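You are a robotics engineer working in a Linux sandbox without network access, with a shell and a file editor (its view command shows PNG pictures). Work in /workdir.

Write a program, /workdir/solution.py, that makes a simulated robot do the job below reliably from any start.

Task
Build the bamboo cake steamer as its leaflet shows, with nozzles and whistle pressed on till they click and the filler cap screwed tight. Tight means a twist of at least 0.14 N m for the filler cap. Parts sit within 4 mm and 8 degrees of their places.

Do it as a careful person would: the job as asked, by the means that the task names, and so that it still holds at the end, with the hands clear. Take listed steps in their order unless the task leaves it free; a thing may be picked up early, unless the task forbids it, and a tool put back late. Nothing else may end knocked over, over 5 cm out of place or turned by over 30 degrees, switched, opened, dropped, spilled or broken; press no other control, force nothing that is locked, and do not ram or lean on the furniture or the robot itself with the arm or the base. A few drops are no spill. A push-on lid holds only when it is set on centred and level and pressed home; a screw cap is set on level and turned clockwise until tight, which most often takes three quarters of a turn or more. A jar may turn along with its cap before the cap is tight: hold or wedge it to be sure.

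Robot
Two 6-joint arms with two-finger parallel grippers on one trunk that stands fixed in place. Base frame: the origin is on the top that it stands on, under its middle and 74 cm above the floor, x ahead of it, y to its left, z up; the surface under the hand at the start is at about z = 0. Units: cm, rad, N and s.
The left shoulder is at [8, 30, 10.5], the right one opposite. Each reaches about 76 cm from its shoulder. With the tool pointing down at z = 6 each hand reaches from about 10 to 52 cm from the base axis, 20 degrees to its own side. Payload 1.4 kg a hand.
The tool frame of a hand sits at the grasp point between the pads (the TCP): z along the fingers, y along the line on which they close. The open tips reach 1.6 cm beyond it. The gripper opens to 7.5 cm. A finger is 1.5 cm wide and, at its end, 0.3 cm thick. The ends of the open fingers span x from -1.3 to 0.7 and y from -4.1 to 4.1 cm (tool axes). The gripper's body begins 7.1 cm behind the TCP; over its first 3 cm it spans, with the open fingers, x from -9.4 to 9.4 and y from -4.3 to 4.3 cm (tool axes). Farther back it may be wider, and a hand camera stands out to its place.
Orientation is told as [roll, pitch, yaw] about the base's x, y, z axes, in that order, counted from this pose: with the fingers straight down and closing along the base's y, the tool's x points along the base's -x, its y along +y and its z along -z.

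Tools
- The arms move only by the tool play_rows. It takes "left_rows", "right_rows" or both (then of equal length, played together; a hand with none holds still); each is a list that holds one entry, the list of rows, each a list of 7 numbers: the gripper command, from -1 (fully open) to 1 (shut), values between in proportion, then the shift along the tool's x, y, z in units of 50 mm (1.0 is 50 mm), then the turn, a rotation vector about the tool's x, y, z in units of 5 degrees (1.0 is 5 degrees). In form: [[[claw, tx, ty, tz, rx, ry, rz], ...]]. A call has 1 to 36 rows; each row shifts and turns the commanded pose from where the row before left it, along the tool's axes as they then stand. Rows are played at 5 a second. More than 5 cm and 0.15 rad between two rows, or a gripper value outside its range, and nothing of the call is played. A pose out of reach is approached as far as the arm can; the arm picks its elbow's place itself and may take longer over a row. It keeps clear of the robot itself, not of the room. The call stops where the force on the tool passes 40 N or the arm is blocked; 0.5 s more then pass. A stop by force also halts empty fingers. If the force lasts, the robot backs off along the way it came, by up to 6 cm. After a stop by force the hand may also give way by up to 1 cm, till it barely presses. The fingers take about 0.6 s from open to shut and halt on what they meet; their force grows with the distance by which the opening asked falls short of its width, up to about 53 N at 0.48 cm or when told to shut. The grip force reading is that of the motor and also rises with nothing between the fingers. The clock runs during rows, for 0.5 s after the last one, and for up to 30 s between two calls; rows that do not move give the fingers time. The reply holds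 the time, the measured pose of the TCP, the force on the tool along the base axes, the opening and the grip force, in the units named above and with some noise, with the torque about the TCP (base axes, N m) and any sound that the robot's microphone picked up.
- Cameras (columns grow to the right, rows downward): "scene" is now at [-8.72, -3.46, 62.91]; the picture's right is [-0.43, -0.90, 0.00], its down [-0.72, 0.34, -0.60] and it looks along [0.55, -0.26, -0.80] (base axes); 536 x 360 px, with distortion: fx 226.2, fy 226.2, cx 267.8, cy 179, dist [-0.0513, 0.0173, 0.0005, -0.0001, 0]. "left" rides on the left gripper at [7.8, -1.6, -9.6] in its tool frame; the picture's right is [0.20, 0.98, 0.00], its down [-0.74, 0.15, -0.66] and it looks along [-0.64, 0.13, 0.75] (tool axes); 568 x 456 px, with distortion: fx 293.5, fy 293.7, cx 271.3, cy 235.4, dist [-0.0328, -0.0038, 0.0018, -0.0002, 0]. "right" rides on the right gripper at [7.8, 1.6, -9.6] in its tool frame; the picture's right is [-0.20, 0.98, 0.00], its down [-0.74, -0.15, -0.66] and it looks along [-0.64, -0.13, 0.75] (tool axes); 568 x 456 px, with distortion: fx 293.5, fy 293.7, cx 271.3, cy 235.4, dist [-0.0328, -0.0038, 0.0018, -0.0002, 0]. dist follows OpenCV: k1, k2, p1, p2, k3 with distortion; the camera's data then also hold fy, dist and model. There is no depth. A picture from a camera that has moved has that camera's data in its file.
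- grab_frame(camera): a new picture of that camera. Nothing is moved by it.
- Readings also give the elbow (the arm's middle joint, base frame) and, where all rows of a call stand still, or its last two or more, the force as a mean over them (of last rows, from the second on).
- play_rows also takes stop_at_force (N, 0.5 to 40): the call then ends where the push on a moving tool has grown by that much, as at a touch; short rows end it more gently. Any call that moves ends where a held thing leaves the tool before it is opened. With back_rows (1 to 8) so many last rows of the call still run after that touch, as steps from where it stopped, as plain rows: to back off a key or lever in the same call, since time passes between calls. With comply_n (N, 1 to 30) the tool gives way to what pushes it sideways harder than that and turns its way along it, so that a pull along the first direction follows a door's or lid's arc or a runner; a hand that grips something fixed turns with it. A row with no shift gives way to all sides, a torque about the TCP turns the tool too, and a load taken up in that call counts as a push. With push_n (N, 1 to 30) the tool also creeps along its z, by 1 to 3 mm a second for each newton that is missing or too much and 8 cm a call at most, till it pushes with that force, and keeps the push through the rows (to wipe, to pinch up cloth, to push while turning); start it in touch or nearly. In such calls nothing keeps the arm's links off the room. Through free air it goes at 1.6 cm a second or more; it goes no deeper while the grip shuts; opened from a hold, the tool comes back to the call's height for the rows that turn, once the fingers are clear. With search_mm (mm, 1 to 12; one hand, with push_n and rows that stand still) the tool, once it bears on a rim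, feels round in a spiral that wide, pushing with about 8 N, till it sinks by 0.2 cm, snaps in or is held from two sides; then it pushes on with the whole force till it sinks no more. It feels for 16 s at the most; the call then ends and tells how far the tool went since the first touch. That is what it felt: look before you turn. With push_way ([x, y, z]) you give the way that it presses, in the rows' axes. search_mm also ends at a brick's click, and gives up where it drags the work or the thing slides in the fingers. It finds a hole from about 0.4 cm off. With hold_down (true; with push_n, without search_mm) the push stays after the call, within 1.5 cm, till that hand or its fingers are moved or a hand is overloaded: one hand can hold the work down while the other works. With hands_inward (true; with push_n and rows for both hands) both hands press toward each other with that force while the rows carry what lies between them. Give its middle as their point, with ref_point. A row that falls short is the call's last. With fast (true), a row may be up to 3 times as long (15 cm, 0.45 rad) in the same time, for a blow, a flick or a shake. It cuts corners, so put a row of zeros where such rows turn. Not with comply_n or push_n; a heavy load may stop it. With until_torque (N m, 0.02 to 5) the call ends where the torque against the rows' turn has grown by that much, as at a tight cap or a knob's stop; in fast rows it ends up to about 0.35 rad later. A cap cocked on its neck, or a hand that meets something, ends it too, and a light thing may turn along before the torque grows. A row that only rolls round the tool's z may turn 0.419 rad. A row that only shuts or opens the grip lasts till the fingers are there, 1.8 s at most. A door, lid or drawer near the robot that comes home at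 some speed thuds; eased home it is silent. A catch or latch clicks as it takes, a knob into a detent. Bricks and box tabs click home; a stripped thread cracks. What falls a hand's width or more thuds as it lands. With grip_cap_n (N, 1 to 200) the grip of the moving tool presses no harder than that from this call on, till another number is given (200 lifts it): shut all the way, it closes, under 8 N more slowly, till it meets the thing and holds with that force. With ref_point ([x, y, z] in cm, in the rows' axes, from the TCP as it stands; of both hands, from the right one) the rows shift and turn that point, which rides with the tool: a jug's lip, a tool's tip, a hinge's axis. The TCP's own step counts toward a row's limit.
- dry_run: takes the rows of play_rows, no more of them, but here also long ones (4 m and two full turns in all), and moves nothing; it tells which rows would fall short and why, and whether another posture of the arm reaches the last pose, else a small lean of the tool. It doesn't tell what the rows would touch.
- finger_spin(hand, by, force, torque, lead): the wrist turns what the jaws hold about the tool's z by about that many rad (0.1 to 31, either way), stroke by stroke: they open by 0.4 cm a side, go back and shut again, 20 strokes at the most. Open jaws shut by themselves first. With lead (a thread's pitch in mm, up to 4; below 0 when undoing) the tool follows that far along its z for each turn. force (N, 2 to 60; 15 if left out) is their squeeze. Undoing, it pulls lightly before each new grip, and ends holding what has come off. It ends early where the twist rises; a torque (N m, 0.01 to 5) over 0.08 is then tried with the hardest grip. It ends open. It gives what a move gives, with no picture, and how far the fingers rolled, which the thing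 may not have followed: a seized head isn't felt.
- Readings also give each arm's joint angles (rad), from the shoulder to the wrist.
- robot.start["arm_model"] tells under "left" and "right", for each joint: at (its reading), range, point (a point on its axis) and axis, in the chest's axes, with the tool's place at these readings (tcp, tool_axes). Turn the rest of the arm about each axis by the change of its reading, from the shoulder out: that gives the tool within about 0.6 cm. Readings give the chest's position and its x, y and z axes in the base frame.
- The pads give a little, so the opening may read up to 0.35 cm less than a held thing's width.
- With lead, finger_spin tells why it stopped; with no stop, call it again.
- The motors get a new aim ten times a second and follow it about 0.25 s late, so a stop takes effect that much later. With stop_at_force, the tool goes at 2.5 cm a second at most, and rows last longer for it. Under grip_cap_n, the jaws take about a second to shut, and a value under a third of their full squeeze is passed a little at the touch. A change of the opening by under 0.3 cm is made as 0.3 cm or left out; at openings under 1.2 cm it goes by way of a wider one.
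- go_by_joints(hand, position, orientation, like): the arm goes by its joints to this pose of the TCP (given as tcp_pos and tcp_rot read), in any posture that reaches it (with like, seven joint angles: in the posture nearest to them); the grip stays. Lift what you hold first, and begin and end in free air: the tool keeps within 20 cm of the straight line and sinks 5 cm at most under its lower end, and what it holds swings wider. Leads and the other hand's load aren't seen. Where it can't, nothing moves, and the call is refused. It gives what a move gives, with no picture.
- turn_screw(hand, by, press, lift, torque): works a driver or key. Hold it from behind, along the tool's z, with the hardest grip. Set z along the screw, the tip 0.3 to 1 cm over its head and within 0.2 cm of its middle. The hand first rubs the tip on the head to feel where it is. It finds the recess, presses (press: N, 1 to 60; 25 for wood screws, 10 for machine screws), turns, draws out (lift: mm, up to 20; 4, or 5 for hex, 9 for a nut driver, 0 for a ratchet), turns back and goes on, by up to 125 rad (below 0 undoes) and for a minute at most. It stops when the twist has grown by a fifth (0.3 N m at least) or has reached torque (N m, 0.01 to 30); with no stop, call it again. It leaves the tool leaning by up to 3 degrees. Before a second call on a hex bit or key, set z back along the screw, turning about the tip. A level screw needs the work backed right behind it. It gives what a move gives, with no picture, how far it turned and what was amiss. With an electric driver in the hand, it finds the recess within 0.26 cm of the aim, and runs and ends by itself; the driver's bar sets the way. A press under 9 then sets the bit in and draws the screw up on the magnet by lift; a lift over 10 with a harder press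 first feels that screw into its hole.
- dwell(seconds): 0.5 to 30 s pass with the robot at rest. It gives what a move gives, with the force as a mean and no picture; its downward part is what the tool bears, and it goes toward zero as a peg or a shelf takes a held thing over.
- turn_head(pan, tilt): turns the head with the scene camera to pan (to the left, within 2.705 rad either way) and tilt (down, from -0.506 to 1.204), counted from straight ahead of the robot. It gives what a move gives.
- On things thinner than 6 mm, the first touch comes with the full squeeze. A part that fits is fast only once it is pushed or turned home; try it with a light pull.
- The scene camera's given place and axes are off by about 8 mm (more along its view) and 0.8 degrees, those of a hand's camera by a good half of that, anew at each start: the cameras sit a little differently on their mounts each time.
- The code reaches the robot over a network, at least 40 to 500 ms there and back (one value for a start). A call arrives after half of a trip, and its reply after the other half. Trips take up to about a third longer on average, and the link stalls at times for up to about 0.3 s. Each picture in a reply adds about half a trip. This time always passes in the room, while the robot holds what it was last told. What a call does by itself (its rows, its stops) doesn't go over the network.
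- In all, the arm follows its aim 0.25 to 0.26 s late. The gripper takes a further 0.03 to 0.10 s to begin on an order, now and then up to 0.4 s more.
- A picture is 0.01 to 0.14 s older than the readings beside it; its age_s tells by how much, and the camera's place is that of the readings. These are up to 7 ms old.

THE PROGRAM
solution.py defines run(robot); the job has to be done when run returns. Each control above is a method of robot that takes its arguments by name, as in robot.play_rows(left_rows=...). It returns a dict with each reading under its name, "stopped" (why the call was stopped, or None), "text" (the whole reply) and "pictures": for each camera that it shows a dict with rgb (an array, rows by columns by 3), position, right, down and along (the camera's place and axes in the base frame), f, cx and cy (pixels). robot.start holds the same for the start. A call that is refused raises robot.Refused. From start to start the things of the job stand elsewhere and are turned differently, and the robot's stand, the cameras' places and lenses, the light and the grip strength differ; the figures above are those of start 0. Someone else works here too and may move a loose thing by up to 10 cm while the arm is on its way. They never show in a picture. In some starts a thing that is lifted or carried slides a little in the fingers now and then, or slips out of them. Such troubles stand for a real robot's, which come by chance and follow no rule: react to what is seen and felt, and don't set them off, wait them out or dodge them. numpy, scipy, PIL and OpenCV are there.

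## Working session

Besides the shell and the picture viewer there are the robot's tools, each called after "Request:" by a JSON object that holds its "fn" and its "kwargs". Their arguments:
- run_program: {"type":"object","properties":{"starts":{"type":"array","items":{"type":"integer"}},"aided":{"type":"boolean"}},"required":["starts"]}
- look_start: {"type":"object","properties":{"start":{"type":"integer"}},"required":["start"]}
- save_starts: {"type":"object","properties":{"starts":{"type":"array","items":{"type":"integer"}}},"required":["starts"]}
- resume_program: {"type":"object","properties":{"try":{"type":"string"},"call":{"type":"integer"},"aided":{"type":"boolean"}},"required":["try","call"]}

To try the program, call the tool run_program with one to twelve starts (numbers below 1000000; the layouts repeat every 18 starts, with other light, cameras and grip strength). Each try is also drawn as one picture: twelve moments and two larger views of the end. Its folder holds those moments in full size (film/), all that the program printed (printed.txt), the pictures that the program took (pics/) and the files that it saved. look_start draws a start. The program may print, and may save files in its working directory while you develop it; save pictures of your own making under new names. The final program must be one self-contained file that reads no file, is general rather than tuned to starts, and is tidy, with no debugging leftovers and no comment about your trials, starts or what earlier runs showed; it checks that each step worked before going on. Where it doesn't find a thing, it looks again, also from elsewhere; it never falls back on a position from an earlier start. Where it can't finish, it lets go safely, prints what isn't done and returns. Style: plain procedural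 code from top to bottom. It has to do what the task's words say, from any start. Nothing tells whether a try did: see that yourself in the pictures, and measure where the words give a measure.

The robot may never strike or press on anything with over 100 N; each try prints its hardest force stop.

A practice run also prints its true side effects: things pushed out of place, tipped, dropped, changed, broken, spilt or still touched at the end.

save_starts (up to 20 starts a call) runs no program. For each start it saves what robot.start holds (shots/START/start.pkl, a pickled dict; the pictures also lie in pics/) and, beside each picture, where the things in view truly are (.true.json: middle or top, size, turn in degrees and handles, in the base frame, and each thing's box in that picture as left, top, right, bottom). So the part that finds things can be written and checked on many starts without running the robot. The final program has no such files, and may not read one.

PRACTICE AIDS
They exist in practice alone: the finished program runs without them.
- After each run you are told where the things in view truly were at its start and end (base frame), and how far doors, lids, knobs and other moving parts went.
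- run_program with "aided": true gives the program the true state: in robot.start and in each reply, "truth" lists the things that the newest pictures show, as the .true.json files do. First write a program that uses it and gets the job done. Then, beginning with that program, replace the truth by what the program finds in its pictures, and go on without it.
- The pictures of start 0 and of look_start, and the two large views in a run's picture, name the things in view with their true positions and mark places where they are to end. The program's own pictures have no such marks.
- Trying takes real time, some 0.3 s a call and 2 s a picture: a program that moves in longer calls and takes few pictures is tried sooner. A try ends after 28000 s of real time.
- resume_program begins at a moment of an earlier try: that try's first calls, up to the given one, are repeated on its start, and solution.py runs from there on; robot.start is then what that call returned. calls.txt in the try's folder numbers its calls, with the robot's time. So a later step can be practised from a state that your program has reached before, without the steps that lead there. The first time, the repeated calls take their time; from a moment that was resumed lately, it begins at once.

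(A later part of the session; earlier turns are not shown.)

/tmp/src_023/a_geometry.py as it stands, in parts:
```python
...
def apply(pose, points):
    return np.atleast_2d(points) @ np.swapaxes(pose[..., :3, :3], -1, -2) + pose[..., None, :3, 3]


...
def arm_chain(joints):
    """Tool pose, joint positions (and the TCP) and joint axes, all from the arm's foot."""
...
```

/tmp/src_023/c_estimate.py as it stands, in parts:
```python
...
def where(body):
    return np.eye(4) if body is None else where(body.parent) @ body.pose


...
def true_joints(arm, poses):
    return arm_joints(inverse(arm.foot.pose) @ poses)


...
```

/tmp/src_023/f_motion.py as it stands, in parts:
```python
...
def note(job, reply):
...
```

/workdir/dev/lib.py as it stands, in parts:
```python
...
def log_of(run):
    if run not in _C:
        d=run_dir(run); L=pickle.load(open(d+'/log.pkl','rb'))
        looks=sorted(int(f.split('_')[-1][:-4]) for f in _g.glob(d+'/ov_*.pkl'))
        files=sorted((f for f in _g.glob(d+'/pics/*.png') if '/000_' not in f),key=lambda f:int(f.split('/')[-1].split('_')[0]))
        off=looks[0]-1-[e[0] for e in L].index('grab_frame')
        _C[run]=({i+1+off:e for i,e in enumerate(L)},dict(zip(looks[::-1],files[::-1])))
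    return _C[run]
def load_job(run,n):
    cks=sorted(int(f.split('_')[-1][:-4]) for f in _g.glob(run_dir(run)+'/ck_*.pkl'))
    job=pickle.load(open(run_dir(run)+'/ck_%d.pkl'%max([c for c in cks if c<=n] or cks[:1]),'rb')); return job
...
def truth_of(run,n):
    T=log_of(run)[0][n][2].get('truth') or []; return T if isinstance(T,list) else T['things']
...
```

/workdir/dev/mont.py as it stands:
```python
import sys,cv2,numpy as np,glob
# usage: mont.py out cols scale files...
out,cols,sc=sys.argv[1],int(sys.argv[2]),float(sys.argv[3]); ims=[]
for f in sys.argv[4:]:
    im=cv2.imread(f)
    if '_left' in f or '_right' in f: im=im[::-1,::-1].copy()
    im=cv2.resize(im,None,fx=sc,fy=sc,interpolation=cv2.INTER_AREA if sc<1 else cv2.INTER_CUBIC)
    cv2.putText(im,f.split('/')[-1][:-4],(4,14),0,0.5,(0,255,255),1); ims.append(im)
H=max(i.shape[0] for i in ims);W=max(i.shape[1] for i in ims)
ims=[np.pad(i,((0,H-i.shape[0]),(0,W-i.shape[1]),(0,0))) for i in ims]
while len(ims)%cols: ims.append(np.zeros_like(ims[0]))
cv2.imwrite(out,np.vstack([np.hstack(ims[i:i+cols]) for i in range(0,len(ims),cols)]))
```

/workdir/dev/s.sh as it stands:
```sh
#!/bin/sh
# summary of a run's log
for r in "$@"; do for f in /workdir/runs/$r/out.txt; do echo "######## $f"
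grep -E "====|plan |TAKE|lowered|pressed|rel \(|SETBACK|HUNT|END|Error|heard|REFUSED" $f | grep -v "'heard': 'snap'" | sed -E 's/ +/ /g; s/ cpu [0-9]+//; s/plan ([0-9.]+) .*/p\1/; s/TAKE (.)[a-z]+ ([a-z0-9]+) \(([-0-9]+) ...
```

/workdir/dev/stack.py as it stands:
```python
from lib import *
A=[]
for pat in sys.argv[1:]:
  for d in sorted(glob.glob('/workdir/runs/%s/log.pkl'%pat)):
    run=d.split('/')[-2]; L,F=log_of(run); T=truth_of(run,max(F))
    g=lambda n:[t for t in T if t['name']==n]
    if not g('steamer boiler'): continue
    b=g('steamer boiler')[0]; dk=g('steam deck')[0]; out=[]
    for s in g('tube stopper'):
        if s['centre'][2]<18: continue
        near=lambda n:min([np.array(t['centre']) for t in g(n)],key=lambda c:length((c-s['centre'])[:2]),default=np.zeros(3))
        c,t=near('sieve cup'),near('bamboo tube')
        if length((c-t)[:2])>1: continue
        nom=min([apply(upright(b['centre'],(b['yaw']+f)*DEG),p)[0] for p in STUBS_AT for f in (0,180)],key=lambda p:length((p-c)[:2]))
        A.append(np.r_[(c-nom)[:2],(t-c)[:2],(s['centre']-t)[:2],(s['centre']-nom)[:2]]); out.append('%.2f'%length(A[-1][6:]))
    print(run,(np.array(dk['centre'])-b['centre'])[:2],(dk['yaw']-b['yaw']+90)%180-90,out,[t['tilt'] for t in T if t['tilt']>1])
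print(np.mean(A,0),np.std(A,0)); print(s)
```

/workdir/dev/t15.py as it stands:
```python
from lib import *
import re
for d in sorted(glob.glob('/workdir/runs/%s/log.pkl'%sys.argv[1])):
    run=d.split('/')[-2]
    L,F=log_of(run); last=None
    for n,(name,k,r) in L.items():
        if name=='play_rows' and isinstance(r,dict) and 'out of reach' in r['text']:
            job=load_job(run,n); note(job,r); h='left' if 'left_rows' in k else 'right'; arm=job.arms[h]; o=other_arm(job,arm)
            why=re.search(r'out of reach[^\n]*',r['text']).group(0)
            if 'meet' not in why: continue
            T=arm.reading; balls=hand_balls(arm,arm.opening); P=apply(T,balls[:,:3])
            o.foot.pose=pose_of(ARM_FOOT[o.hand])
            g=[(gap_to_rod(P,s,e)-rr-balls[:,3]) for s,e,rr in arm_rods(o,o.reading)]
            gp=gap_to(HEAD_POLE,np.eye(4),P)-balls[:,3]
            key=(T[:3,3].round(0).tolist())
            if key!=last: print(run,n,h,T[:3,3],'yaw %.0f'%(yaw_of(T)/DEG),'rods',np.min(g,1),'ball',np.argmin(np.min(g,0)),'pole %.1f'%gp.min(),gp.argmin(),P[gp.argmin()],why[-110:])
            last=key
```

Request:
{"fn": "run_program", "kwargs": {"starts": [36,51,57,58,59,60,61,62,63,64,68,2004], "aided": true}}

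```text
start 36: the program ran to its end; ended at 927 s after 452 calls; force stops 0; side effects: none; picture: runs/023_start36/film.png
truly, at the start (base frame, cm): steamer boiler middle [36.0, -33.8, 4.0], turned 176.0 degrees; steam deck middle [20.8, 1.5, 2.6], turned -83.0 degrees; sieve cup middle [12.2, -49.2, 1.6], turned -105.0 degrees; bamboo tube middle [34.4, 14.0, 3.5], turned -83.0 degrees; tube stopper middle [40.3, -49.2, 2.0], turned -90.0 degrees; sieve cup middle [32.3, -56.4, 2.0], turned -90.0 degrees; bamboo tube middle [35.3, 6.9, 3.5], turned -83.0 degrees; tube stopper middle [40.3, -56.4, 2.0], turned -90.0 degrees; sieve cup middle [14.3, -62.0, 1.6], turned -72.0 degrees; bamboo tube middle [36.1, -0.3, 3.5], turned -83.0 degrees; tube stopper middle [40.3, -63.6, 2.0], turned -90.0 degrees; sieve cup middle [32.3, -70.8, 2.0], turned -90.0 degrees; bamboo tube middle [50.9, -15.2, 3.1], turned 93.0 degrees; tube stopper middle [40.3, -70.8, 2.0], turned -90.0 degrees; push rod middle [48.1, -68.0, 4.5], turned -90.0 degrees; steam nozzle middle [26.2, -47.0, 2.0], turned 55.0 degrees
truly, at the end (base frame, cm): steamer boiler middle [36.0, -33.4, 4.0], turned 175.0 degrees; steam deck middle [36.1, -33.4, 9.4], turned 174.0 degrees; sieve cup middle [33.2, -29.4, 11.5], turned -10.0 degrees; bamboo tube middle [26.6, -29.0, 15.0], turned -133.0 degrees; tube stopper middle [33.1, -29.5, 18.9], turned -75.0 degrees; sieve cup middle [39.8, -30.1, 11.5], turned -40.0 degrees; bamboo tube middle [39.7, -30.2, 15.0], turned -137.0 degrees; tube stopper middle [39.7, -30.2, 18.9], turned -46.0 degrees; sieve cup middle [26.6, -28.9, 11.5], turned 12.0 degrees; bamboo tube middle [46.3, -30.7, 15.0], turned -130.0 degrees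; tube stopper middle [26.7, -29.0, 18.9], turned -36.0 degrees; sieve cup middle [46.3, -30.8, 11.5], turned -38.0 degrees; bamboo tube middle [33.1, -29.4, 15.0], turned 74.0 degrees; tube stopper middle [46.2, -30.7, 18.9], turned -49.0 degrees; push rod middle [30.6, -37.7, 12.4], turned -65.0 degrees; steam nozzle middle [33.1, -29.5, 9.9], turned 95.0 degrees
The steamer is built.

start 51: the program ran to its end; ended at 754 s after 401 calls; force stops 0; side effects: none; picture: runs/023_start51/film.png
truly, at the start (base frame, cm): steamer boiler middle [27.6, 10.0, 4.0], turned 21.0 degrees; steam deck middle [24.5, 42.2, 2.6], turned -85.0 degrees; sieve cup middle [31.8, -13.9, 2.0], turned 97.0 degrees; bamboo tube middle [38.5, 54.2, 3.5], turned -85.0 degrees; tube stopper middle [40.3, -9.2, 2.0], turned -90.0 degrees; sieve cup middle [14.4, -6.8, 1.6], turned 162.0 degrees; bamboo tube middle [39.1, 47.0, 3.5], turned -85.0 degrees; tube stopper middle [40.3, -16.4, 2.0], turned -90.0 degrees; sieve cup middle [25.6, -24.4, 2.0], turned 3.0 degrees; bamboo tube middle [39.8, 39.9, 3.5], turned -85.0 degrees; tube stopper middle [40.3, -23.6, 2.0], turned -90.0 degrees; sieve cup middle [32.3, -30.8, 2.0], turned -90.0 degrees; bamboo tube middle [51.1, 8.5, 3.1], turned -94.0 degrees; tube stopper middle [40.3, -30.8, 2.0], turned -90.0 degrees; push rod middle [48.1, -28.0, 4.5], turned -90.0 degrees; steam nozzle middle [13.8, -20.0, 1.6], turned 4.0 degrees
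truly, at the end (base frame, cm): steamer boiler middle [27.7, 10.0, 4.0], turned 21.0 degrees; steam deck middle [27.7, 10.0, 9.4], turned -159.0 degrees; sieve cup middle [29.6, 14.5, 11.5], turned 164.0 degrees; bamboo tube middle [29.6, 14.5, 15.0], turned -168.0 degrees; tube stopper middle [35.7, 17.0, 18.9], turned -59.0 degrees; sieve cup middle [35.7, 16.8, 11.5], turned -138.0 degrees; bamboo tube middle [17.2, 10.1, 15.0], turned -177.0 degrees; tube stopper middle [29.7, 14.5, 18.9], turned -81.0 degrees; sieve cup middle [17.2, 9.9, 11.5], turned 71.0 degrees; bamboo tube middle [35.8, 16.9, 15.0], turned -138.0 degrees; tube stopper middle [17.2, 10.0, 18.9], turned -28.0 degrees; sieve cup middle [23.4, 12.2, 11.5], turned -62.0 degrees; bamboo tube middle [23.3, 12.3, 15.0], turned -100.0 degrees; tube stopper middle [23.4, 12.3, 18.9], turned -17.0 degrees; push rod middle [24.7, 3.7, 12.4], turned -33.0 degrees; steam nozzle middle [35.7, 16.9, 9.9], turned -130.0 degrees
The steamer is built.

start 57: the program ran to its end; ended at 864 s after 399 calls; force stops 0; side effects: none; picture: runs/023_start57/film.png
truly, at the start (base frame, cm): steamer boiler middle [31.7, 12.3, 4.0], turned 92.0 degrees; steam deck middle [24.5, 44.4, 2.6], turned -94.0 degrees; sieve cup middle [32.3, -9.2, 2.0], turned -90.0 degrees; bamboo tube middle [40.3, 54.1, 3.5], turned -94.0 degrees; tube stopper middle [40.3, -9.2, 2.0], turned -90.0 degrees; sieve cup middle [32.3, -16.4, 2.0], turned -90.0 degrees; bamboo tube middle [39.7, 46.9, 3.5], turned -94.0 degrees; tube stopper middle [40.3, -16.4, 2.0], turned -90.0 degrees; sieve cup middle [32.3, -23.6, 2.0], turned -90.0 degrees; bamboo tube middle [39.2, 39.7, 3.5], turned -94.0 degrees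; tube stopper middle [40.3, -23.6, 2.0], turned -90.0 degrees; sieve cup middle [32.3, -30.8, 2.0], turned -90.0 degrees; bamboo tube middle [45.1, 10.2, 3.1], turned -165.0 degrees; tube stopper middle [40.3, -30.8, 2.0], turned -90.0 degrees; push rod middle [48.1, -28.0, 4.5], turned -90.0 degrees; steam nozzle middle [18.9, -6.1, 1.6], turned 72.0 degrees
truly, at the end (base frame, cm): steamer boiler middle [31.5, 12.4, 4.0], turned 90.0 degrees; steam deck middle [31.5, 12.5, 9.4], turned -90.0 degrees; sieve cup middle [28.0, 22.4, 11.5], turned -112.0 degrees; bamboo tube middle [28.0, 15.8, 15.0], turned -159.0 degrees; tube stopper middle [28.1, 15.9, 18.9], turned -92.0 degrees; sieve cup middle [28.0, 15.9, 11.5], turned -82.0 degrees; bamboo tube middle [28.0, 2.7, 15.0], turned -172.0 degrees; tube stopper middle [28.1, 22.6, 18.9], turned -52.0 degrees; sieve cup middle [28.0, 9.3, 11.5], turned -75.0 degrees; bamboo tube middle [28.1, 22.5, 15.0], turned -128.0 degrees; tube stopper middle [28.0, 9.3, 18.9], turned -37.0 degrees; sieve cup middle [27.9, 2.7, 11.5], turned 10.0 degrees; bamboo tube middle [27.9, 9.3, 15.0], turned -122.0 degrees; tube stopper middle [28.0, 2.8, 18.9], turned -41.0 degrees; push rod middle [36.3, 7.5, 12.4], turned -47.0 degrees; steam nozzle middle [28.0, 22.4, 9.9], turned 122.0 degrees
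Setback: things have changed round the nozzle
The steamer is built.

start 58: the program ran to its end; ended at 842 s after 432 calls; force stops 0; side effects: none; picture: runs/023_start58/film.png
truly, at the start (base frame, cm): steamer boiler middle [32.1, 6.0, 4.0], turned 149.0 degrees; steam deck middle [22.1, 42.8, 2.6], turned -92.0 degrees; sieve cup middle [27.3, -14.2, 2.0], turned -90.0 degrees; bamboo tube middle [37.4, 53.2, 3.5], turned -92.0 degrees; tube stopper middle [35.3, -14.2, 2.0], turned -90.0 degrees; sieve cup middle [9.8, -15.1, 1.6], turned -8.0 degrees; bamboo tube middle [37.2, 46.0, 3.5], turned -92.0 degrees; tube stopper middle [35.3, -21.4, 2.0], turned -90.0 degrees; sieve cup middle [27.6, -27.2, 2.0], turned 82.0 degrees; bamboo tube middle [37.0, 38.8, 3.5], turned -92.0 degrees; tube stopper middle [35.3, -28.6, 2.0], turned -90.0 degrees; sieve cup middle [27.3, -35.8, 2.0], turned -90.0 degrees; bamboo tube middle [40.8, 33.2, 3.5], turned -82.0 degrees; tube stopper middle [35.3, -35.8, 2.0], turned -90.0 degrees; push rod middle [43.1, -33.0, 4.5], turned -90.0 degrees; steam nozzle middle [24.1, -20.8, 2.0], turned 29.0 degrees
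truly, at the end (base frame, cm): steamer boiler middle [32.1, 6.0, 4.0], turned 149.0 degrees; steam deck middle [32.1, 6.0, 9.4], turned -31.0 degrees; sieve cup middle [38.7, -2.2, 11.5], turned -86.0 degrees; bamboo tube middle [27.3, 4.7, 15.0], turned 178.0 degrees; tube stopper middle [27.4, 4.6, 18.9], turned -89.0 degrees; sieve cup middle [33.0, 1.3, 11.5], turned -42.0 degrees; bamboo tube middle [21.8, 8.1, 15.0], turned 171.0 degrees; tube stopper middle [38.7, -2.2, 18.9], turned -71.0 degrees; sieve cup middle [27.4, 4.7, 11.5], turned 136.0 degrees; bamboo tube middle [38.7, -2.3, 15.0], turned -164.0 degrees; tube stopper middle [21.8, 8.0, 18.9], turned -21.0 degrees; sieve cup middle [21.8, 8.1, 11.5], turned 6.0 degrees; bamboo tube middle [33.1, 1.3, 15.0], turned -133.0 degrees; tube stopper middle [33.1, 1.2, 18.9], turned -29.0 degrees; push rod middle [38.9, 7.6, 12.4], turned -36.0 degrees; steam nozzle middle [38.7, -2.2, 9.9], turned 53.0 degrees
Setback: things have changed round the nozzle
Setback: the fingers did not get round the nozzle
Setback: the arm was stopped on its way
Setback: the fingers did not get round the nozzle
Setback: the arm was stopped on its way
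The steamer is built.

start 59: the program ran to its end; ended at 854 s after 420 calls; force stops 0; side effects: none; picture: runs/023_start59/film.png
truly, at the start (base frame, cm): steamer boiler middle [33.9, 15.9, 4.0], turned -92.0 degrees; steam deck middle [26.6, 48.8, 2.6], turned -83.0 degrees; sieve cup middle [11.9, -7.2, 1.6], turned -101.0 degrees; bamboo tube middle [40.1, 61.5, 3.5], turned -83.0 degrees; tube stopper middle [40.3, -4.2, 2.0], turned -90.0 degrees; sieve cup middle [31.0, -15.7, 2.0], turned 103.0 degrees; bamboo tube middle [41.0, 54.3, 3.5], turned -83.0 degrees; tube stopper middle [40.3, -11.4, 2.0], turned -90.0 degrees; sieve cup middle [17.6, -18.5, 1.6], turned 110.0 degrees; bamboo tube middle [41.9, 47.2, 3.5], turned -83.0 degrees; tube stopper middle [40.3, -18.6, 2.0], turned -90.0 degrees; sieve cup middle [32.3, -25.8, 2.0], turned -90.0 degrees; bamboo tube middle [50.6, 16.0, 3.1], turned 108.0 degrees; tube stopper middle [40.3, -25.8, 2.0], turned -90.0 degrees; push rod middle [48.1, -23.0, 4.5], turned -90.0 degrees; steam nozzle middle [31.9, -8.3, 2.0], turned -79.0 degrees
truly, at the end (base frame, cm): steamer boiler middle [33.9, 15.9, 4.0], turned -92.0 degrees; steam deck middle [34.0, 16.0, 9.4], turned 87.0 degrees; sieve cup middle [37.8, 19.1, 11.5], turned -17.0 degrees; bamboo tube middle [38.2, 25.9, 15.0], turned -140.0 degrees; tube stopper middle [38.3, 25.8, 18.9], turned -69.0 degrees; sieve cup middle [38.1, 25.8, 11.5], turned 132.0 degrees; bamboo tube middle [37.2, 5.9, 15.0], turned -161.0 degrees; tube stopper middle [37.9, 19.2, 18.9], turned -63.0 degrees; sieve cup middle [37.5, 12.5, 11.5], turned 104.0 degrees; bamboo tube middle [37.6, 12.5, 15.0], turned -100.0 degrees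; tube stopper middle [37.6, 12.4, 18.9], turned -72.0 degrees; sieve cup middle [37.1, 6.0, 11.5], turned -49.0 degrees; bamboo tube middle [37.8, 19.1, 15.0], turned 149.0 degrees; tube stopper middle [37.2, 5.9, 18.9], turned -45.0 degrees; push rod middle [29.5, 21.3, 12.4], turned -16.0 degrees; steam nozzle middle [38.1, 25.7, 9.9], turned -37.0 degrees
Setback: things have changed round the tube
The steamer is built.

start 60: the program ran to its end; ended at 833 s after 406 calls; force stops 0; side effects: none; picture: runs/023_start60/film.png
truly, at the start (base frame, cm): steamer boiler middle [27.4, 11.1, 4.0], turned 152.0 degrees; steam deck middle [24.3, 46.9, 2.6], turned -92.0 degrees; sieve cup middle [32.4, -12.6, 2.0], turned 136.0 degrees; bamboo tube middle [39.7, 57.1, 3.5], turned -92.0 degrees; tube stopper middle [40.3, -9.2, 2.0], turned -90.0 degrees; sieve cup middle [10.1, -13.9, 1.6], turned -10.0 degrees; bamboo tube middle [39.5, 49.9, 3.5], turned -92.0 degrees; tube stopper middle [40.3, -16.4, 2.0], turned -90.0 degrees; sieve cup middle [17.4, -12.9, 1.6], turned -168.0 degrees; bamboo tube middle [39.2, 42.7, 3.5], turned -92.0 degrees; tube stopper middle [40.3, -23.6, 2.0], turned -90.0 degrees; sieve cup middle [32.3, -30.8, 2.0], turned -90.0 degrees; bamboo tube middle [48.0, 24.5, 3.1], turned -38.0 degrees; tube stopper middle [40.3, -30.8, 2.0], turned -90.0 degrees; push rod middle [48.1, -28.0, 4.5], turned -90.0 degrees; steam nozzle middle [30.7, -22.2, 2.0], turned 92.0 degrees
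truly, at the end (base frame, cm): steamer boiler middle [27.4, 11.1, 4.0], turned 152.0 degrees; steam deck middle [27.5, 11.1, 9.4], turned -29.0 degrees; sieve cup middle [17.0, 12.8, 11.5], turned -180.0 degrees; bamboo tube middle [28.7, 6.4, 15.0], turned 175.0 degrees; tube stopper middle [34.5, 3.2, 18.9], turned -89.0 degrees; sieve cup middle [22.9, 9.6, 11.5], turned 43.0 degrees; bamboo tube middle [22.8, 9.6, 15.0], turned -173.0 degrees; tube stopper middle [17.0, 12.7, 18.9], turned -37.0 degrees; sieve cup middle [28.7, 6.4, 11.5], turned -103.0 degrees; bamboo tube middle [34.5, 3.3, 15.0], turned -162.0 degrees; tube stopper middle [22.9, 9.6, 18.9], turned -27.0 degrees; sieve cup middle [34.5, 3.2, 11.5], turned -38.0 degrees; bamboo tube middle [17.0, 12.8, 15.0], turned -87.0 degrees; tube stopper middle [28.7, 6.5, 18.9], turned -28.0 degrees; push rod middle [34.1, 12.9, 12.4], turned -35.0 degrees; filler cap middle [21.9, 18.7, 9.5], turned 133.0 degrees
The steamer is built.

start 61: the program ran to its end; ended at 860 s after 411 calls; force stops 0; side effects: none; picture: runs/023_start61/film.png
truly, at the start (base frame, cm): steamer boiler middle [29.8, -24.2, 4.0], turned -9.0 degrees; steam deck middle [26.7, 5.2, 2.6], turned -83.0 degrees; sieve cup middle [28.4, -46.9, 2.0], turned 95.0 degrees; bamboo tube middle [40.2, 17.8, 3.5], turned -83.0 degrees; tube stopper middle [40.3, -49.2, 2.0], turned -90.0 degrees; sieve cup middle [9.1, -47.7, 1.6], turned -161.0 degrees; bamboo tube middle [41.1, 10.6, 3.5], turned -83.0 degrees; tube stopper middle [40.3, -56.4, 2.0], turned -90.0 degrees; sieve cup middle [16.8, -68.7, 1.6], turned -169.0 degrees; bamboo tube middle [42.0, 3.5, 3.5], turned -83.0 degrees; tube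 stopper middle [40.3, -63.6, 2.0], turned -90.0 degrees; sieve cup middle [32.3, -70.8, 2.0], turned -90.0 degrees; bamboo tube middle [39.5, -4.1, 3.5], turned 123.0 degrees; tube stopper middle [40.3, -70.8, 2.0], turned -90.0 degrees; push rod middle [48.1, -68.0, 4.5], turned -90.0 degrees; steam nozzle middle [21.8, -50.4, 2.0], turned -30.0 degrees
truly, at the end (base frame, cm): steamer boiler middle [29.8, -24.1, 4.0], turned -9.0 degrees; steam deck middle [29.9, -24.1, 9.4], turned 170.0 degrees; sieve cup middle [33.7, -21.2, 11.5], turned 104.0 degrees; bamboo tube middle [20.8, -18.8, 15.0], turned -93.0 degrees; tube stopper middle [33.8, -21.2, 18.9], turned -59.0 degrees; sieve cup middle [27.2, -20.1, 11.5], turned -8.0 degrees; bamboo tube middle [33.8, -21.2, 15.0], turned -111.0 degrees; tube stopper middle [40.3, -22.3, 18.9], turned -40.0 degrees; sieve cup middle [40.3, -22.3, 11.5], turned -80.0 degrees; bamboo tube middle [27.2, -20.0, 15.0], turned -96.0 degrees; tube stopper middle [27.3, -20.0, 18.9], turned -20.0 degrees; sieve cup middle [20.8, -18.8, 11.5], turned -6.0 degrees; bamboo tube middle [40.2, -22.2, 15.0], turned 100.0 degrees; tube stopper middle [20.9, -18.8, 18.9], turned 2.0 degrees; push rod middle [24.1, -28.0, 12.4], turned -58.0 degrees; steam nozzle middle [33.8, -21.2, 9.9], turned 41.0 degrees
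Setback: the cup has slipped out of the fingers
The steamer is built.

start 62: the program ran to its end; ended at 901 s after 424 calls; force stops 0; side effects: none; picture: runs/023_start62/film.png
truly, at the start (base frame, cm): steamer boiler middle [31.9, -20.3, 4.0], turned -173.0 degrees; steam deck middle [29.1, 14.5, 2.6], turned -84.0 degrees; sieve cup middle [28.1, -39.3, 2.0], turned -122.0 degrees; bamboo tube middle [43.0, 26.7, 3.5], turned -84.0 degrees; tube stopper middle [40.3, -39.2, 2.0], turned -90.0 degrees; sieve cup middle [32.3, -46.4, 2.0], turned -90.0 degrees; bamboo tube middle [43.7, 19.5, 3.5], turned -84.0 degrees; tube stopper middle [40.3, -46.4, 2.0], turned -90.0 degrees; sieve cup middle [25.5, -55.2, 2.0], turned -1.0 degrees; bamboo tube middle [44.4, 12.4, 3.5], turned -84.0 degrees; tube stopper middle [40.3, -53.6, 2.0], turned -90.0 degrees; sieve cup middle [32.3, -60.8, 2.0], turned -90.0 degrees; bamboo tube middle [45.1, 5.2, 3.5], turned -84.0 degrees; tube stopper middle [40.3, -60.8, 2.0], turned -90.0 degrees; push rod middle [48.1, -58.0, 4.5], turned -90.0 degrees; steam nozzle middle [31.3, -51.6, 2.0], turned -98.0 degrees
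truly, at the end (base frame, cm): steamer boiler middle [31.9, -20.3, 4.0], turned -173.0 degrees; steam deck middle [32.0, -20.3, 9.4], turned -174.0 degrees; sieve cup middle [21.8, -17.8, 11.5], turned -71.0 degrees; bamboo tube middle [28.2, -17.2, 15.0], turned -157.0 degrees; tube stopper middle [28.3, -17.1, 18.9], turned -36.0 degrees; sieve cup middle [34.9, -16.3, 11.5], turned -36.0 degrees; bamboo tube middle [21.9, -17.8, 15.0], turned -180.0 degrees; tube stopper middle [34.9, -16.3, 18.9], turned -36.0 degrees; sieve cup middle [28.3, -17.1, 11.5], turned 73.0 degrees; bamboo tube middle [35.0, -16.3, 15.0], turned -99.0 degrees; tube stopper middle [21.8, -17.7, 18.9], turned -15.0 degrees; sieve cup middle [41.5, -15.7, 11.5], turned -13.0 degrees; bamboo tube middle [41.5, -15.7, 15.0], turned -106.0 degrees; tube stopper middle [41.4, -15.6, 18.9], turned -24.0 degrees; push rod middle [27.5, -25.7, 12.4], turned -51.0 degrees; steam nozzle middle [34.9, -16.4, 9.9], turned -1.0 degrees
The steamer is built.

start 63: the program ran to its end; ended at 1010 s after 445 calls; force stops 0; side effects: none; picture: runs/023_start63/film.png
truly, at the start (base frame, cm): steamer boiler middle [22.3, 2.5, 4.0], turned 31.0 degrees; steam deck middle [24.8, 35.8, 2.6], turned -94.0 degrees; sieve cup middle [12.5, -17.0, 1.6], turned -39.0 degrees; bamboo tube middle [40.6, 45.5, 3.5], turned -94.0 degrees; tube stopper middle [35.3, -19.2, 2.0], turned -90.0 degrees; sieve cup middle [27.3, -26.4, 2.0], turned -90.0 degrees; bamboo tube middle [40.0, 38.3, 3.5], turned -94.0 degrees; tube stopper middle [35.3, -26.4, 2.0], turned -90.0 degrees; sieve cup middle [27.3, -33.6, 2.0], turned -90.0 degrees; bamboo tube middle [39.5, 31.1, 3.5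], turned -94.0 degrees; tube stopper middle [35.3, -33.6, 2.0], turned -90.0 degrees; sieve cup middle [27.3, -40.8, 2.0], turned -90.0 degrees; bamboo tube middle [44.5, 13.1, 3.1], turned -125.0 degrees; tube stopper middle [35.3, -40.8, 2.0], turned -90.0 degrees; push rod middle [43.1, -38.0, 4.5], turned -90.0 degrees; steam nozzle middle [24.6, -19.5, 2.0], turned -110.0 degrees
truly, at the end (base frame, cm): steamer boiler middle [28.1, 3.8, 4.0], turned 31.0 degrees; steam deck middle [28.1, 3.9, 9.4], turned -149.0 degrees; sieve cup middle [17.7, 2.0, 11.5], turned -6.0 degrees; bamboo tube middle [23.4, 5.4, 15.0], turned -131.0 degrees; tube stopper middle [35.3, -19.2, 2.0], turned -90.0 degrees; sieve cup middle [34.8, 12.1, 11.5], turned -97.0 degrees; bamboo tube middle [34.8, 12.1, 15.0], turned -118.0 degrees; tube stopper middle [17.8, 2.1, 18.9], turned -40.0 degrees; sieve cup middle [29.1, 8.8, 11.5], turned 15.0 degrees; bamboo tube middle [17.8, 2.1, 15.0], turned 160.0 degrees; tube stopper middle [29.1, 8.8, 18.9], turned -19.0 degrees; sieve cup middle [23.4, 5.4, 11.5], turned -41.0 degrees; bamboo tube middle [29.1, 8.7, 15.0], turned -69.0 degrees; tube stopper middle [23.4, 5.4, 18.9], turned -9.0 degrees; push rod middle [26.2, -2.8, 12.4], turned -24.0 degrees; steam nozzle middle [29.0, 8.7, 9.9], turned -60.0 degrees
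Setback: the boiler is not where it was
Setback: things have changed round the nozzle
Setback: the arm was stopped on its way
Setback: the arm was stopped on its way
Setback: the arm was stopped on its way
Not done: stopper

start 64: the program ran to its end; ended at 857 s after 456 calls; force stops 0; side effects: none; picture: runs/023_start64/film.png
truly, at the start (base frame, cm): steamer boiler middle [34.8, 10.6, 4.0], turned 162.0 degrees; steam deck middle [27.9, 45.6, 2.6], turned -96.0 degrees; sieve cup middle [30.9, -8.2, 2.0], turned -70.0 degrees; bamboo tube middle [43.8, 54.9, 3.5], turned -96.0 degrees; tube stopper middle [40.3, -9.2, 2.0], turned -90.0 degrees; sieve cup middle [32.2, -22.2, 2.0], turned -73.0 degrees; bamboo tube middle [43.1, 47.7, 3.5], turned -96.0 degrees; tube stopper middle [40.3, -16.4, 2.0], turned -90.0 degrees; sieve cup middle [10.2, -7.5, 1.6], turned 141.0 degrees; bamboo tube middle [42.4, 40.6, 3.5], turned -96.0 degrees; tube stopper middle [40.3, -23.6, 2.0], turned -90.0 degrees; sieve cup middle [32.3, -30.8, 2.0], turned -90.0 degrees; bamboo tube middle [38.5, 27.1, 3.1], turned -2.0 degrees; tube stopper middle [40.3, -30.8, 2.0], turned -90.0 degrees; push rod middle [48.1, -28.0, 4.5], turned -90.0 degrees; steam nozzle middle [23.1, -12.2, 2.0], turned -42.0 degrees
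truly, at the end (base frame, cm): steamer boiler middle [34.8, 10.6, 4.0], turned 162.0 degrees; steam deck middle [34.9, 10.6, 9.4], turned -18.0 degrees; sieve cup middle [43.2, 4.1, 11.5], turned -58.0 degrees; bamboo tube middle [24.2, 10.3, 15.0], turned -178.0 degrees; tube stopper middle [36.8, 6.1, 18.9], turned -77.0 degrees; sieve cup middle [24.3, 10.3, 11.5], turned -18.0 degrees; bamboo tube middle [30.5, 8.3, 15.0], turned -160.0 degrees; tube stopper middle [43.3, 4.0, 18.9], turned -80.0 degrees; sieve cup middle [36.9, 6.1, 11.5], turned -178.0 degrees; bamboo tube middle [43.2, 4.0, 15.0], turned -160.0 degrees; tube stopper middle [30.6, 8.3, 18.9], turned -39.0 degrees; sieve cup middle [30.6, 8.3, 11.5], turned -59.0 degrees; bamboo tube middle [36.8, 6.2, 15.0], turned -40.0 degrees; tube stopper middle [24.2, 10.4, 18.9], turned -17.0 degrees; push rod middle [41.2, 13.6, 12.4], turned -1.0 degrees; steam nozzle middle [30.7, 8.3, 9.9], turned -8.0 degrees
Setback: things have changed round the nozzle
The steamer is built.

start 68: the program ran to its end; ended at 771 s after 427 calls; force stops 1, the hardest at 44 N; side effects: none; picture: runs/023_start68/film.png
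truly, at the start (base frame, cm): steamer boiler middle [23.3, 16.9, 4.0], turned 84.0 degrees; steam deck middle [21.4, 51.0, 2.6], turned -84.0 degrees; sieve cup middle [19.2, -17.6, 2.0], turned -155.0 degrees; bamboo tube middle [35.2, 63.3, 3.5], turned -84.0 degrees; tube stopper middle [35.3, -4.2, 2.0], turned -90.0 degrees; sieve cup middle [27.3, -11.4, 2.0], turned -90.0 degrees; tube stopper middle [35.3, -11.4, 2.0], turned -90.0 degrees; sieve cup middle [26.6, -18.0, 2.0], turned 76.0 degrees; bamboo tube middle [36.7, 49.0, 3.5], turned -84.0 degrees; tube stopper middle [35.3, -18.6, 2.0], turned -90.0 degrees; sieve cup middle [27.3, -25.8, 2.0], turned -90.0 degrees; bamboo tube middle [41.7, 20.1, 3.1], turned -91.0 degrees; tube stopper middle [35.3, -25.8, 2.0], turned -90.0 degrees; push rod middle [43.1, -23.0, 4.5], turned -90.0 degrees; steam nozzle middle [25.7, -4.9, 2.0], turned -117.0 degrees; steam nozzle middle [10.0, -8.9, 1.6], turned -137.0 degrees
truly, at the end (base frame, cm): steamer boiler middle [23.3, 16.9, 4.0], turned 84.0 degrees; steam deck middle [23.3, 16.9, 9.4], turned 83.0 degrees; sieve cup middle [28.1, 26.3, 11.5], turned -122.0 degrees; bamboo tube middle [26.5, 13.2, 15.0], turned -175.0 degrees; tube stopper middle [27.3, 19.7, 18.9], turned -88.0 degrees; sieve cup middle [26.5, 13.2, 11.5], turned -59.0 degrees; bamboo tube middle [28.1, 26.3, 15.0], turned -129.0 degrees; tube stopper middle [26.5, 13.1, 18.9], turned -76.0 degrees; sieve cup middle [27.3, 19.7, 11.5], turned 92.0 degrees; bamboo tube middle [25.6, 6.8, 15.0], turned -162.0 degrees; tube stopper middle [28.2, 26.3, 18.9], turned -36.0 degrees; sieve cup middle [25.7, 6.8, 11.5], turned -33.0 degrees; bamboo tube middle [27.3, 19.8, 15.0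], turned -61.0 degrees; tube stopper middle [25.7, 6.8, 18.9], turned -36.0 degrees; push rod middle [19.1, 22.5, 12.4], turned -12.0 degrees; steam nozzle middle [27.3, 19.8, 9.9], turned -104.0 degrees
The steamer is built.

start 2004: the program ran to its end; ended at 844 s after 423 calls; force stops 0; side effects: none; picture: runs/023_start2004/film.png
truly, at the start (base frame, cm): steamer boiler middle [27.4, 11.1, 4.0], turned 152.0 degrees; steam deck middle [24.3, 46.9, 2.6], turned -92.0 degrees; sieve cup middle [32.4, -12.6, 2.0], turned 136.0 degrees; bamboo tube middle [39.7, 57.1, 3.5], turned -92.0 degrees; tube stopper middle [40.3, -9.2, 2.0], turned -90.0 degrees; sieve cup middle [10.1, -13.9, 1.6], turned -10.0 degrees; bamboo tube middle [39.5, 49.9, 3.5], turned -92.0 degrees; tube stopper middle [40.3, -16.4, 2.0], turned -90.0 degrees; sieve cup middle [17.4, -12.9, 1.6], turned -168.0 degrees; bamboo tube middle [39.2, 42.7, 3.5], turned -92.0 degrees; tube stopper middle [40.3, -23.6, 2.0], turned -90.0 degrees; sieve cup middle [32.3, -30.8, 2.0], turned -90.0 degrees; bamboo tube middle [48.0, 24.5, 3.1], turned -38.0 degrees; tube stopper middle [40.3, -30.8, 2.0], turned -90.0 degrees; push rod middle [48.1, -28.0, 4.5], turned -90.0 degrees; steam nozzle middle [30.7, -22.2, 2.0], turned 92.0 degrees
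truly, at the end (base frame, cm): steamer boiler middle [27.4, 11.1, 4.0], turned 152.0 degrees; steam deck middle [27.3, 11.2, 9.4], turned -29.0 degrees; sieve cup middle [34.3, 3.3, 11.5], turned 158.0 degrees; bamboo tube middle [16.9, 12.8, 15.0], turned 161.0 degrees; tube stopper middle [34.3, 3.3, 18.9], turned -108.0 degrees; sieve cup middle [28.6, 6.4, 11.5], turned 34.0 degrees; bamboo tube middle [22.7, 9.5, 15.0], turned -173.0 degrees; tube stopper middle [22.7, 9.6, 18.9], turned -42.0 degrees; sieve cup middle [17.0, 12.8, 11.5], turned -104.0 degrees; bamboo tube middle [34.3, 3.2, 15.0], turned -157.0 degrees; tube stopper middle [16.9, 12.8, 18.9], turned -28.0 degrees; sieve cup middle [22.7, 9.6, 11.5], turned -19.0 degrees; bamboo tube middle [28.6, 6.4, 15.0], turned -85.0 degrees; tube stopper middle [28.5, 6.5, 18.9], turned -29.0 degrees; push rod middle [34.0, 13.0, 12.4], turned -32.0 degrees; steam nozzle middle [34.3, 3.3, 9.9], turned 122.0 degrees
The steamer is built.
```

```bash
cd /workdir; dev/s.sh 023_start63 023_start58 | grep -E "SETBACK|###|HUNT" | cut -c1-330; dev/s.sh 023_start61 | grep -A1 SETBACK | cut -c1-400; cd dev; python3 t15.py '023*'; grep -n -E "stopped" ../runs/023*/out.txt | grep -v -E "TOUCH|torque grew" | cut -c9-290; python3 stack.py '023*' | head -13
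```

```text
######## /workdir/runs/023_start63/out.txt
HUNT: unseen left boiler|HUNT: unseen right boiler|HUNT: unseen right boiler|HUNT noz19
deck call 47| p3.0| SETBACK the boiler is not where it was
nozzle call 212| p5.8| r noz7 (24,-19) t150| SETBACK things have changed round the nozzle|HUNT noz7
nozzle call 234| p5.9| r noz7 (20,-41) t150| SETBACK the arm was stopped on its way
cup call 268| p1.6| l cup16 (12,-17) t154| SETBACK the arm was stopped on its way
stopper call 440| p4.1| l sto14 (35,-19) t145| SETBACK the arm was stopped on its way|END calls 445 clock 1009 real 1563
######## /workdir/runs/023_start58/out.txt
HUNT: unseen right boiler|HUNT: unseen right boiler
nozzle call 160| p4.7| r noz19 (20,-36) t165| SETBACK things have changed round the nozzle
nozzle call 182| p8.7| l noz15 (13,-22) t145| SETBACK the fingers did not get round the nozzle|SETBACK the arm was stopped on its way
nozzle call 191| p16.3| l noz15 (13,-22) t140| SETBACK the fingers did not get round the nozzle
nozzle call 200| p16.7| r noz15 (13,-22) t165| SETBACK the arm was stopped on its way
cup call 224| p0.1| r cup12 (27,-46) t160| SETBACK the cup has slipped out of the fingers
cup call 234| p0.0| r cup16 (31,-70) t160| lowered 0.06 [-0.06 -0.04]| rel (-0.01 0.02 1.70 y-80 l0.4)
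023_start58 187 left [ 13.3  -22.71   5.66] yaw -134 rods [ 1.75  1.16 11.4  18.7  16.98 12.55] ball 24 pole 14.1 26 [ 17.38 -16.65  21.2 ] roached as far as the arm can: row 4 (row 4: the arm would meet the robot's body; short by 0.4 cm and 0.0 rad)
023_start58 194 left [ 13.23 -22.22   5.83] yaw -104 rods [ 2.03  2.02 12.63 22.29 19.77 15.34] ball 22 pole 9.4 28 [14.63 -8.9   7.26] roached as far as the arm can: row 4 (row 4: the arm would meet the robot's body; short by 0.7 cm and 0.0 rad)
023_start58 201 right [ 16.48 -23.52   7.62] yaw 140 rods [42.83 43.4  51.92 76.03 82.8  74.06] ball 22 pole 15.0 22 [ 14.31 -17.1   17.  ] hed as far as the arm can: row 24 (row 24: the arm would meet the robot's body; short by 0.3 cm and 0.017 rad)
023_start58/out.txt:461:#191 t411 play l n36  [49.48, 15.59, 28.24] F [0.7, -0.2, 0.3] M [0.02, 0.04, 0.04] o 7.45 g 0.0 stopped in row 22 (left hand): the arm was blocked (forearm on something outside) {'the left forearm leant on something, up to 30 N': '', 'stops so far': 1}
023_start58/out.txt:463:SETBACK the arm was stopped on its way
023_start58/out.txt:492:  SETBACK the arm was stopped on its way
023_start61/out.txt:556:  #230 t520 play r n4  [28.11, -47.11, 6.85] F [-0.5, 0.0, -0.3] M [-0.03, 0.01, -0.01] o 0.0 g 28.7 stopped in row 4 (right hand): the held thing left the tool 
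023_start63/out.txt:557:  SETBACK the arm was stopped on its way
023_start63/out.txt:650:  #270 t647 play l n36  [47.21, 40.24, 28.34] F [1.4, 0.1, 2.2] M [0.02, 0.0, 0.05] o 7.49 g 0.1 stopped in row 25 (left hand): the arm was blocked (forearm on something outside) {'the left forearm leant on something, up to 25 N': '', 'stops so far': 1}
023_start63/out.txt:652:  SETBACK the arm was stopped on its way
023_start63/out.txt:1098:  #442 t1003 play l n36  [48.75, 46.98, 29.63] F [-0.2, 0.5, -0.3] M [0.0, 0.01, 0.0] o 4.08 g 0.1 stopped in row 24 (left hand): the arm was blocked {'the left forearm leant on something, up to 18 N': '', 'stops so far': 2}
023_start63/out.txt:1100:  SETBACK the arm was stopped on its way
023_start68/out.txt:158:  #69 t146 play l n10 {'push_n': 26} [20.37, 28.37, 12.61] F [-2.2, 0.2, 4.8] M [-0.12, -0.27, -0.18] o 1.92 g 53.2 stopped in row 4 (left hand): the force on the tool passed its limit at 44 N (the readings are from after the stop) {'heard': 'snap', 'stops s
023_start2004 [-0.1  0.1] -1.0 ['0.17', '0.16', '0.23', '0.19'] []
023_start36 [0.1 0. ] -1.0 ['0.08', '0.14', '0.27', '0.03'] []
023_start51 [0. 0.] 0.0 ['0.08', '0.21', '0.19', '0.14'] []
023_start57 [0.  0.1] 0.0 ['0.28', '0.35', '0.24', '0.34'] []
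023_start58 [0. 0.] 0.0 ['0.01', '0.04', '0.06', '0.02'] []
023_start59 [0.1 0.1] -1.0 ['0.46', '0.30', '0.22', '0.06'] []
023_start60 [0.1 0. ] -1.0 ['0.07', '0.14', '0.18', '0.16'] []
023_start61 [0.1 0. ] -1.0 ['0.22', '0.25', '0.21', '0.38'] []
023_start62 [0.1 0. ] -1.0 ['0.13', '0.16', '0.29', '0.13'] []
023_start63 [0.  0.1] 0.0 ['0.32', '0.20', '0.21'] []
023_start64 [0.1 0. ] 0.0 ['0.05', '0.21', '0.13', '0.18'] []
023_start68 [0. 0.] -1.0 ['0.13', '0.14', '0.29', '0.21'] []
[ 0.07  0.05 -0.    0.01  0.02  0.    0.09  0.06] [0.09 0.12 0.07 0.07 0.07 0.08 0.12 0.13]
```

```bash
cd /workdir && python3 dev/seats.py '023*' | cut -c1-1500
```

```text
dec 12
   l 8 final [ 0.01 -0.03] [0.08 0.08] height 0.25
   r 3 final [-0.01 -0.  ] [0.03 0.02] height 0.16
   57l L0.4 p0.3 | 58l L0.3 p0.3 | 60l L0.3 p0.4 | 64l L0.7 p0.4
whi 14
   l 2 final [ 0.23 -0.02] [0.   0.08] height 0.15
   r 10 final [0.08 0.05] [0.17 0.08] height 0.08
   51r L0.8 p0.1 p-0.0 | 57r L0.3 p0.2 p0.1 | 58r L1.1 p0.3 p0.1 | 62r L0.3 p0.3 p0.2 | 63r L1.2 p1.2 | 68l L1.2 p1.2 | 68l L1.1 p0.3 p0.2
cap 14
   l 2 final [ 0.12 -0.01] [0.02 0.1 ] height 0.1
   r 10 final [-0.02  0.04] [0.05 0.11] height -0.13
   57l L0.4 p0.1 | 58r L0.6 p0.1 | 60r L0.5 p0.1 | 61r L0.6 p0.1 | 62r L0.7 p0.6 | 64r L0.6 p0.4 | 64r L0.6 p-0.1 | 68l L0.5 p0.1
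noz 55
   l 15 final [0.05 0.02] [0.05 0.04] height 0.05
   r 33 final [0.04 0.  ] [0.05 0.04] height 0.01
   2004l L0.7 p-0.0 | 2004r L1.0 p0.1 | 2004r L0.8 p-0.1 | 2004r L0.9 p-0.0 | 36r L1.0 p1.0 | 36r L1.1 p1.0 | 36r L0.8 p0.1 | 36r L1.0 p1.0 | 36r L1.0 p1.0 | 36r L0.8 p0.0 | 36r L0.9 p-0.0 | 36r L0.8 p0.1 | 51l L0.9 p0.0 | 51l L0.9 p0.1 | 51r L0.9 p-0.0 | 51l L0.8 p0.1 | 57l L0.7 p0.0 | 57l L0.8 p-0.0 | 57r L0.9 p0.1 | 57r L0.8 p0.0 | 58l L0.8 p0.0 | 58r L1.0 p0.0 | 58r L0.8 p0.0 | 58r L0.8 p0.0 | 59l L0.8 p0.0 | 59l L0.7 p-0.1 | 59l L0.8 p-0.0 | 59r L0.9 p0.3 p-0.1 | 60l L0.8 p0.1 | 60r L1.0 p0.0 | 60r L0.8 p-0.0 | 60r L1.0 p-0.0 | 61r L0.8 p0.1 | 61r L0.8 p0.1 | 61r L0.8 p0.0 | 61r L0.8 p0.0 | 62r L0.8 p0.1 | 62r L0.8 p0.1 | 62r L0.9 p0.1 | 62r L0.9 p0.0 | 63r L0.8 p0.0 | 63r L0.8 p0.0 | 63r L0.8 p-0.0 | 63r L0.9 p0.0 | 64l L0.9 p0.1 | 64r L0.8 p-0.1 | 64r L0.8 p-0.1 | 64r L1.0 p0.9 | 64r L1.0 p0.9 | 64r L0.9 p-0.1 | 68l L1.0 p0.2 | 68l L0.9 p0.1 | 68l L0.8 p0.1 | 68r L1.0 p1.0 | 68r L0.9 p0.1
rod 12
   l 3 final [0.01 0.01] [0.02 0.04] height 0.19
   r 9 final [-0.06 -0.01] [0.04 0.06] height 0.22
   36r L2.8 p0.2
cup 48
   l 14 final [-0.03 -0.  ] [0.05 0.05] height 0.03
   r 34 final [-0.02  0.01] [0.05 0.06] height 0.04
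   62r L1.4 p0.0 | 64r L1.3 p-0.1
tub 52
   l 37 final [ 0.03 -0.  ] [0.08 0.06] height 0.04
   r 10 final [ 0.04 -0.  ] [0.1  0.08] height -0.01
   2004l L0.8 p0.7 | 2004l L1.1 p1.0 | 2004l L0.9 p0.8 | 2004l L1.0 p0.0 | 36r L1.0 p-0.1 | 51l L1.1 p0.0 | 57l L1.1 p-0.0 | 58l L0.9 p-0.0 | 59l L1.1 p-0.0 | 60l L1.1 p0.5 | 61r L0.9 p-0.1 | 61r L0.8 p-0.2 | 62r L1.2 p0.1 | 62r L1.0 p0.0 | 62l L1.1 p-0.1 | 62l L1.2 p-0.0 | 64l L0.8 p-0.0 | 64l L1.1 p1.0 | 64l L1.0 p-0.1
sto 47
   l 15 final [0.03 0.02] [0.1  0.07] height 0.12
   r 32 final [-0.    0.01] [0.08 0.07] height 0.11
   
```

```bash
cd /workdir/dev && cat > t16.py <<'EOF'
from lib import *
for run,n in [('020_start52',0),('023_start58',191),('023_start63',270),('023_start63',442)]:
    L,F=log_of(run)
    if not n: n=[m for m,(a,k,r) in L.items() if a=='play_rows' and 'leant' in r['text']][0]
    job=load_job(run,n); note(job,L[n][2]); arm=job.arms['left']
    j=true_joints(arm,where(arm.tool))[0]; P=apply(arm.foot.pose,arm_chain(j)[1])
    rod=[t for t in truth_of(run,min(F)) if t['name']=='push rod']
    print(run,n,'back',job.floor.back,'right',job.floor.right,rod and rod[0]['centre'],'elbow',P[2],'wrist',P[3],P[4],'tool',P[6],j)
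EOF
python3 t16.py; cd ..; python3 dev/mont.py v/a.png 2 1.5 shots/4/pics/000_scene.png shots/8/pics/000_scene.png shots/9/pics/000_left.png runs/023_start58/film/05*.png
```

```text
020_start52 392 back 54.0 right -43.0 [43.1, -23.0, 4.5] elbow [19.66 35.86 34.12] wrist [39.72 44.97 46.41] [44.01 46.88 40.69] tool [50.65 49.6  25.06] [ 0.42  0.47 -0.72 -0.42 -0.01  0.  ]
023_start58 191 back 53.0 right -53.0 [43.1, -33.0, 4.5] elbow [15.31 27.37 35.77] wrist [36.92 22.03 47.63] [41.71 20.88 42.11] tool [48.91 15.83 27.33] [-0.24  0.3  -0.52 -0.48 -0.34 -0.56]
023_start63 270 back 54.0 right -58.0 [43.1, -38.0, 4.5] elbow [16.55 32.24 35.88] wrist [37.   37.8  49.56] [41.15 38.87 43.53] tool [47.25 39.63 27.47] [ 0.26  0.32 -0.64 -0.28 -0.09 -0.17]
023_start63 442 back 54.0 right -58.0 [43.1, -38.0, 4.5] elbow [15.55 32.57 36.09] wrist [36.26 39.74 48.58] [41.24 41.42 43.37] tool [48.89 46.2  28.73] [ 0.33  0.29 -0.54 -0.51  0.2   0.3 ]
```

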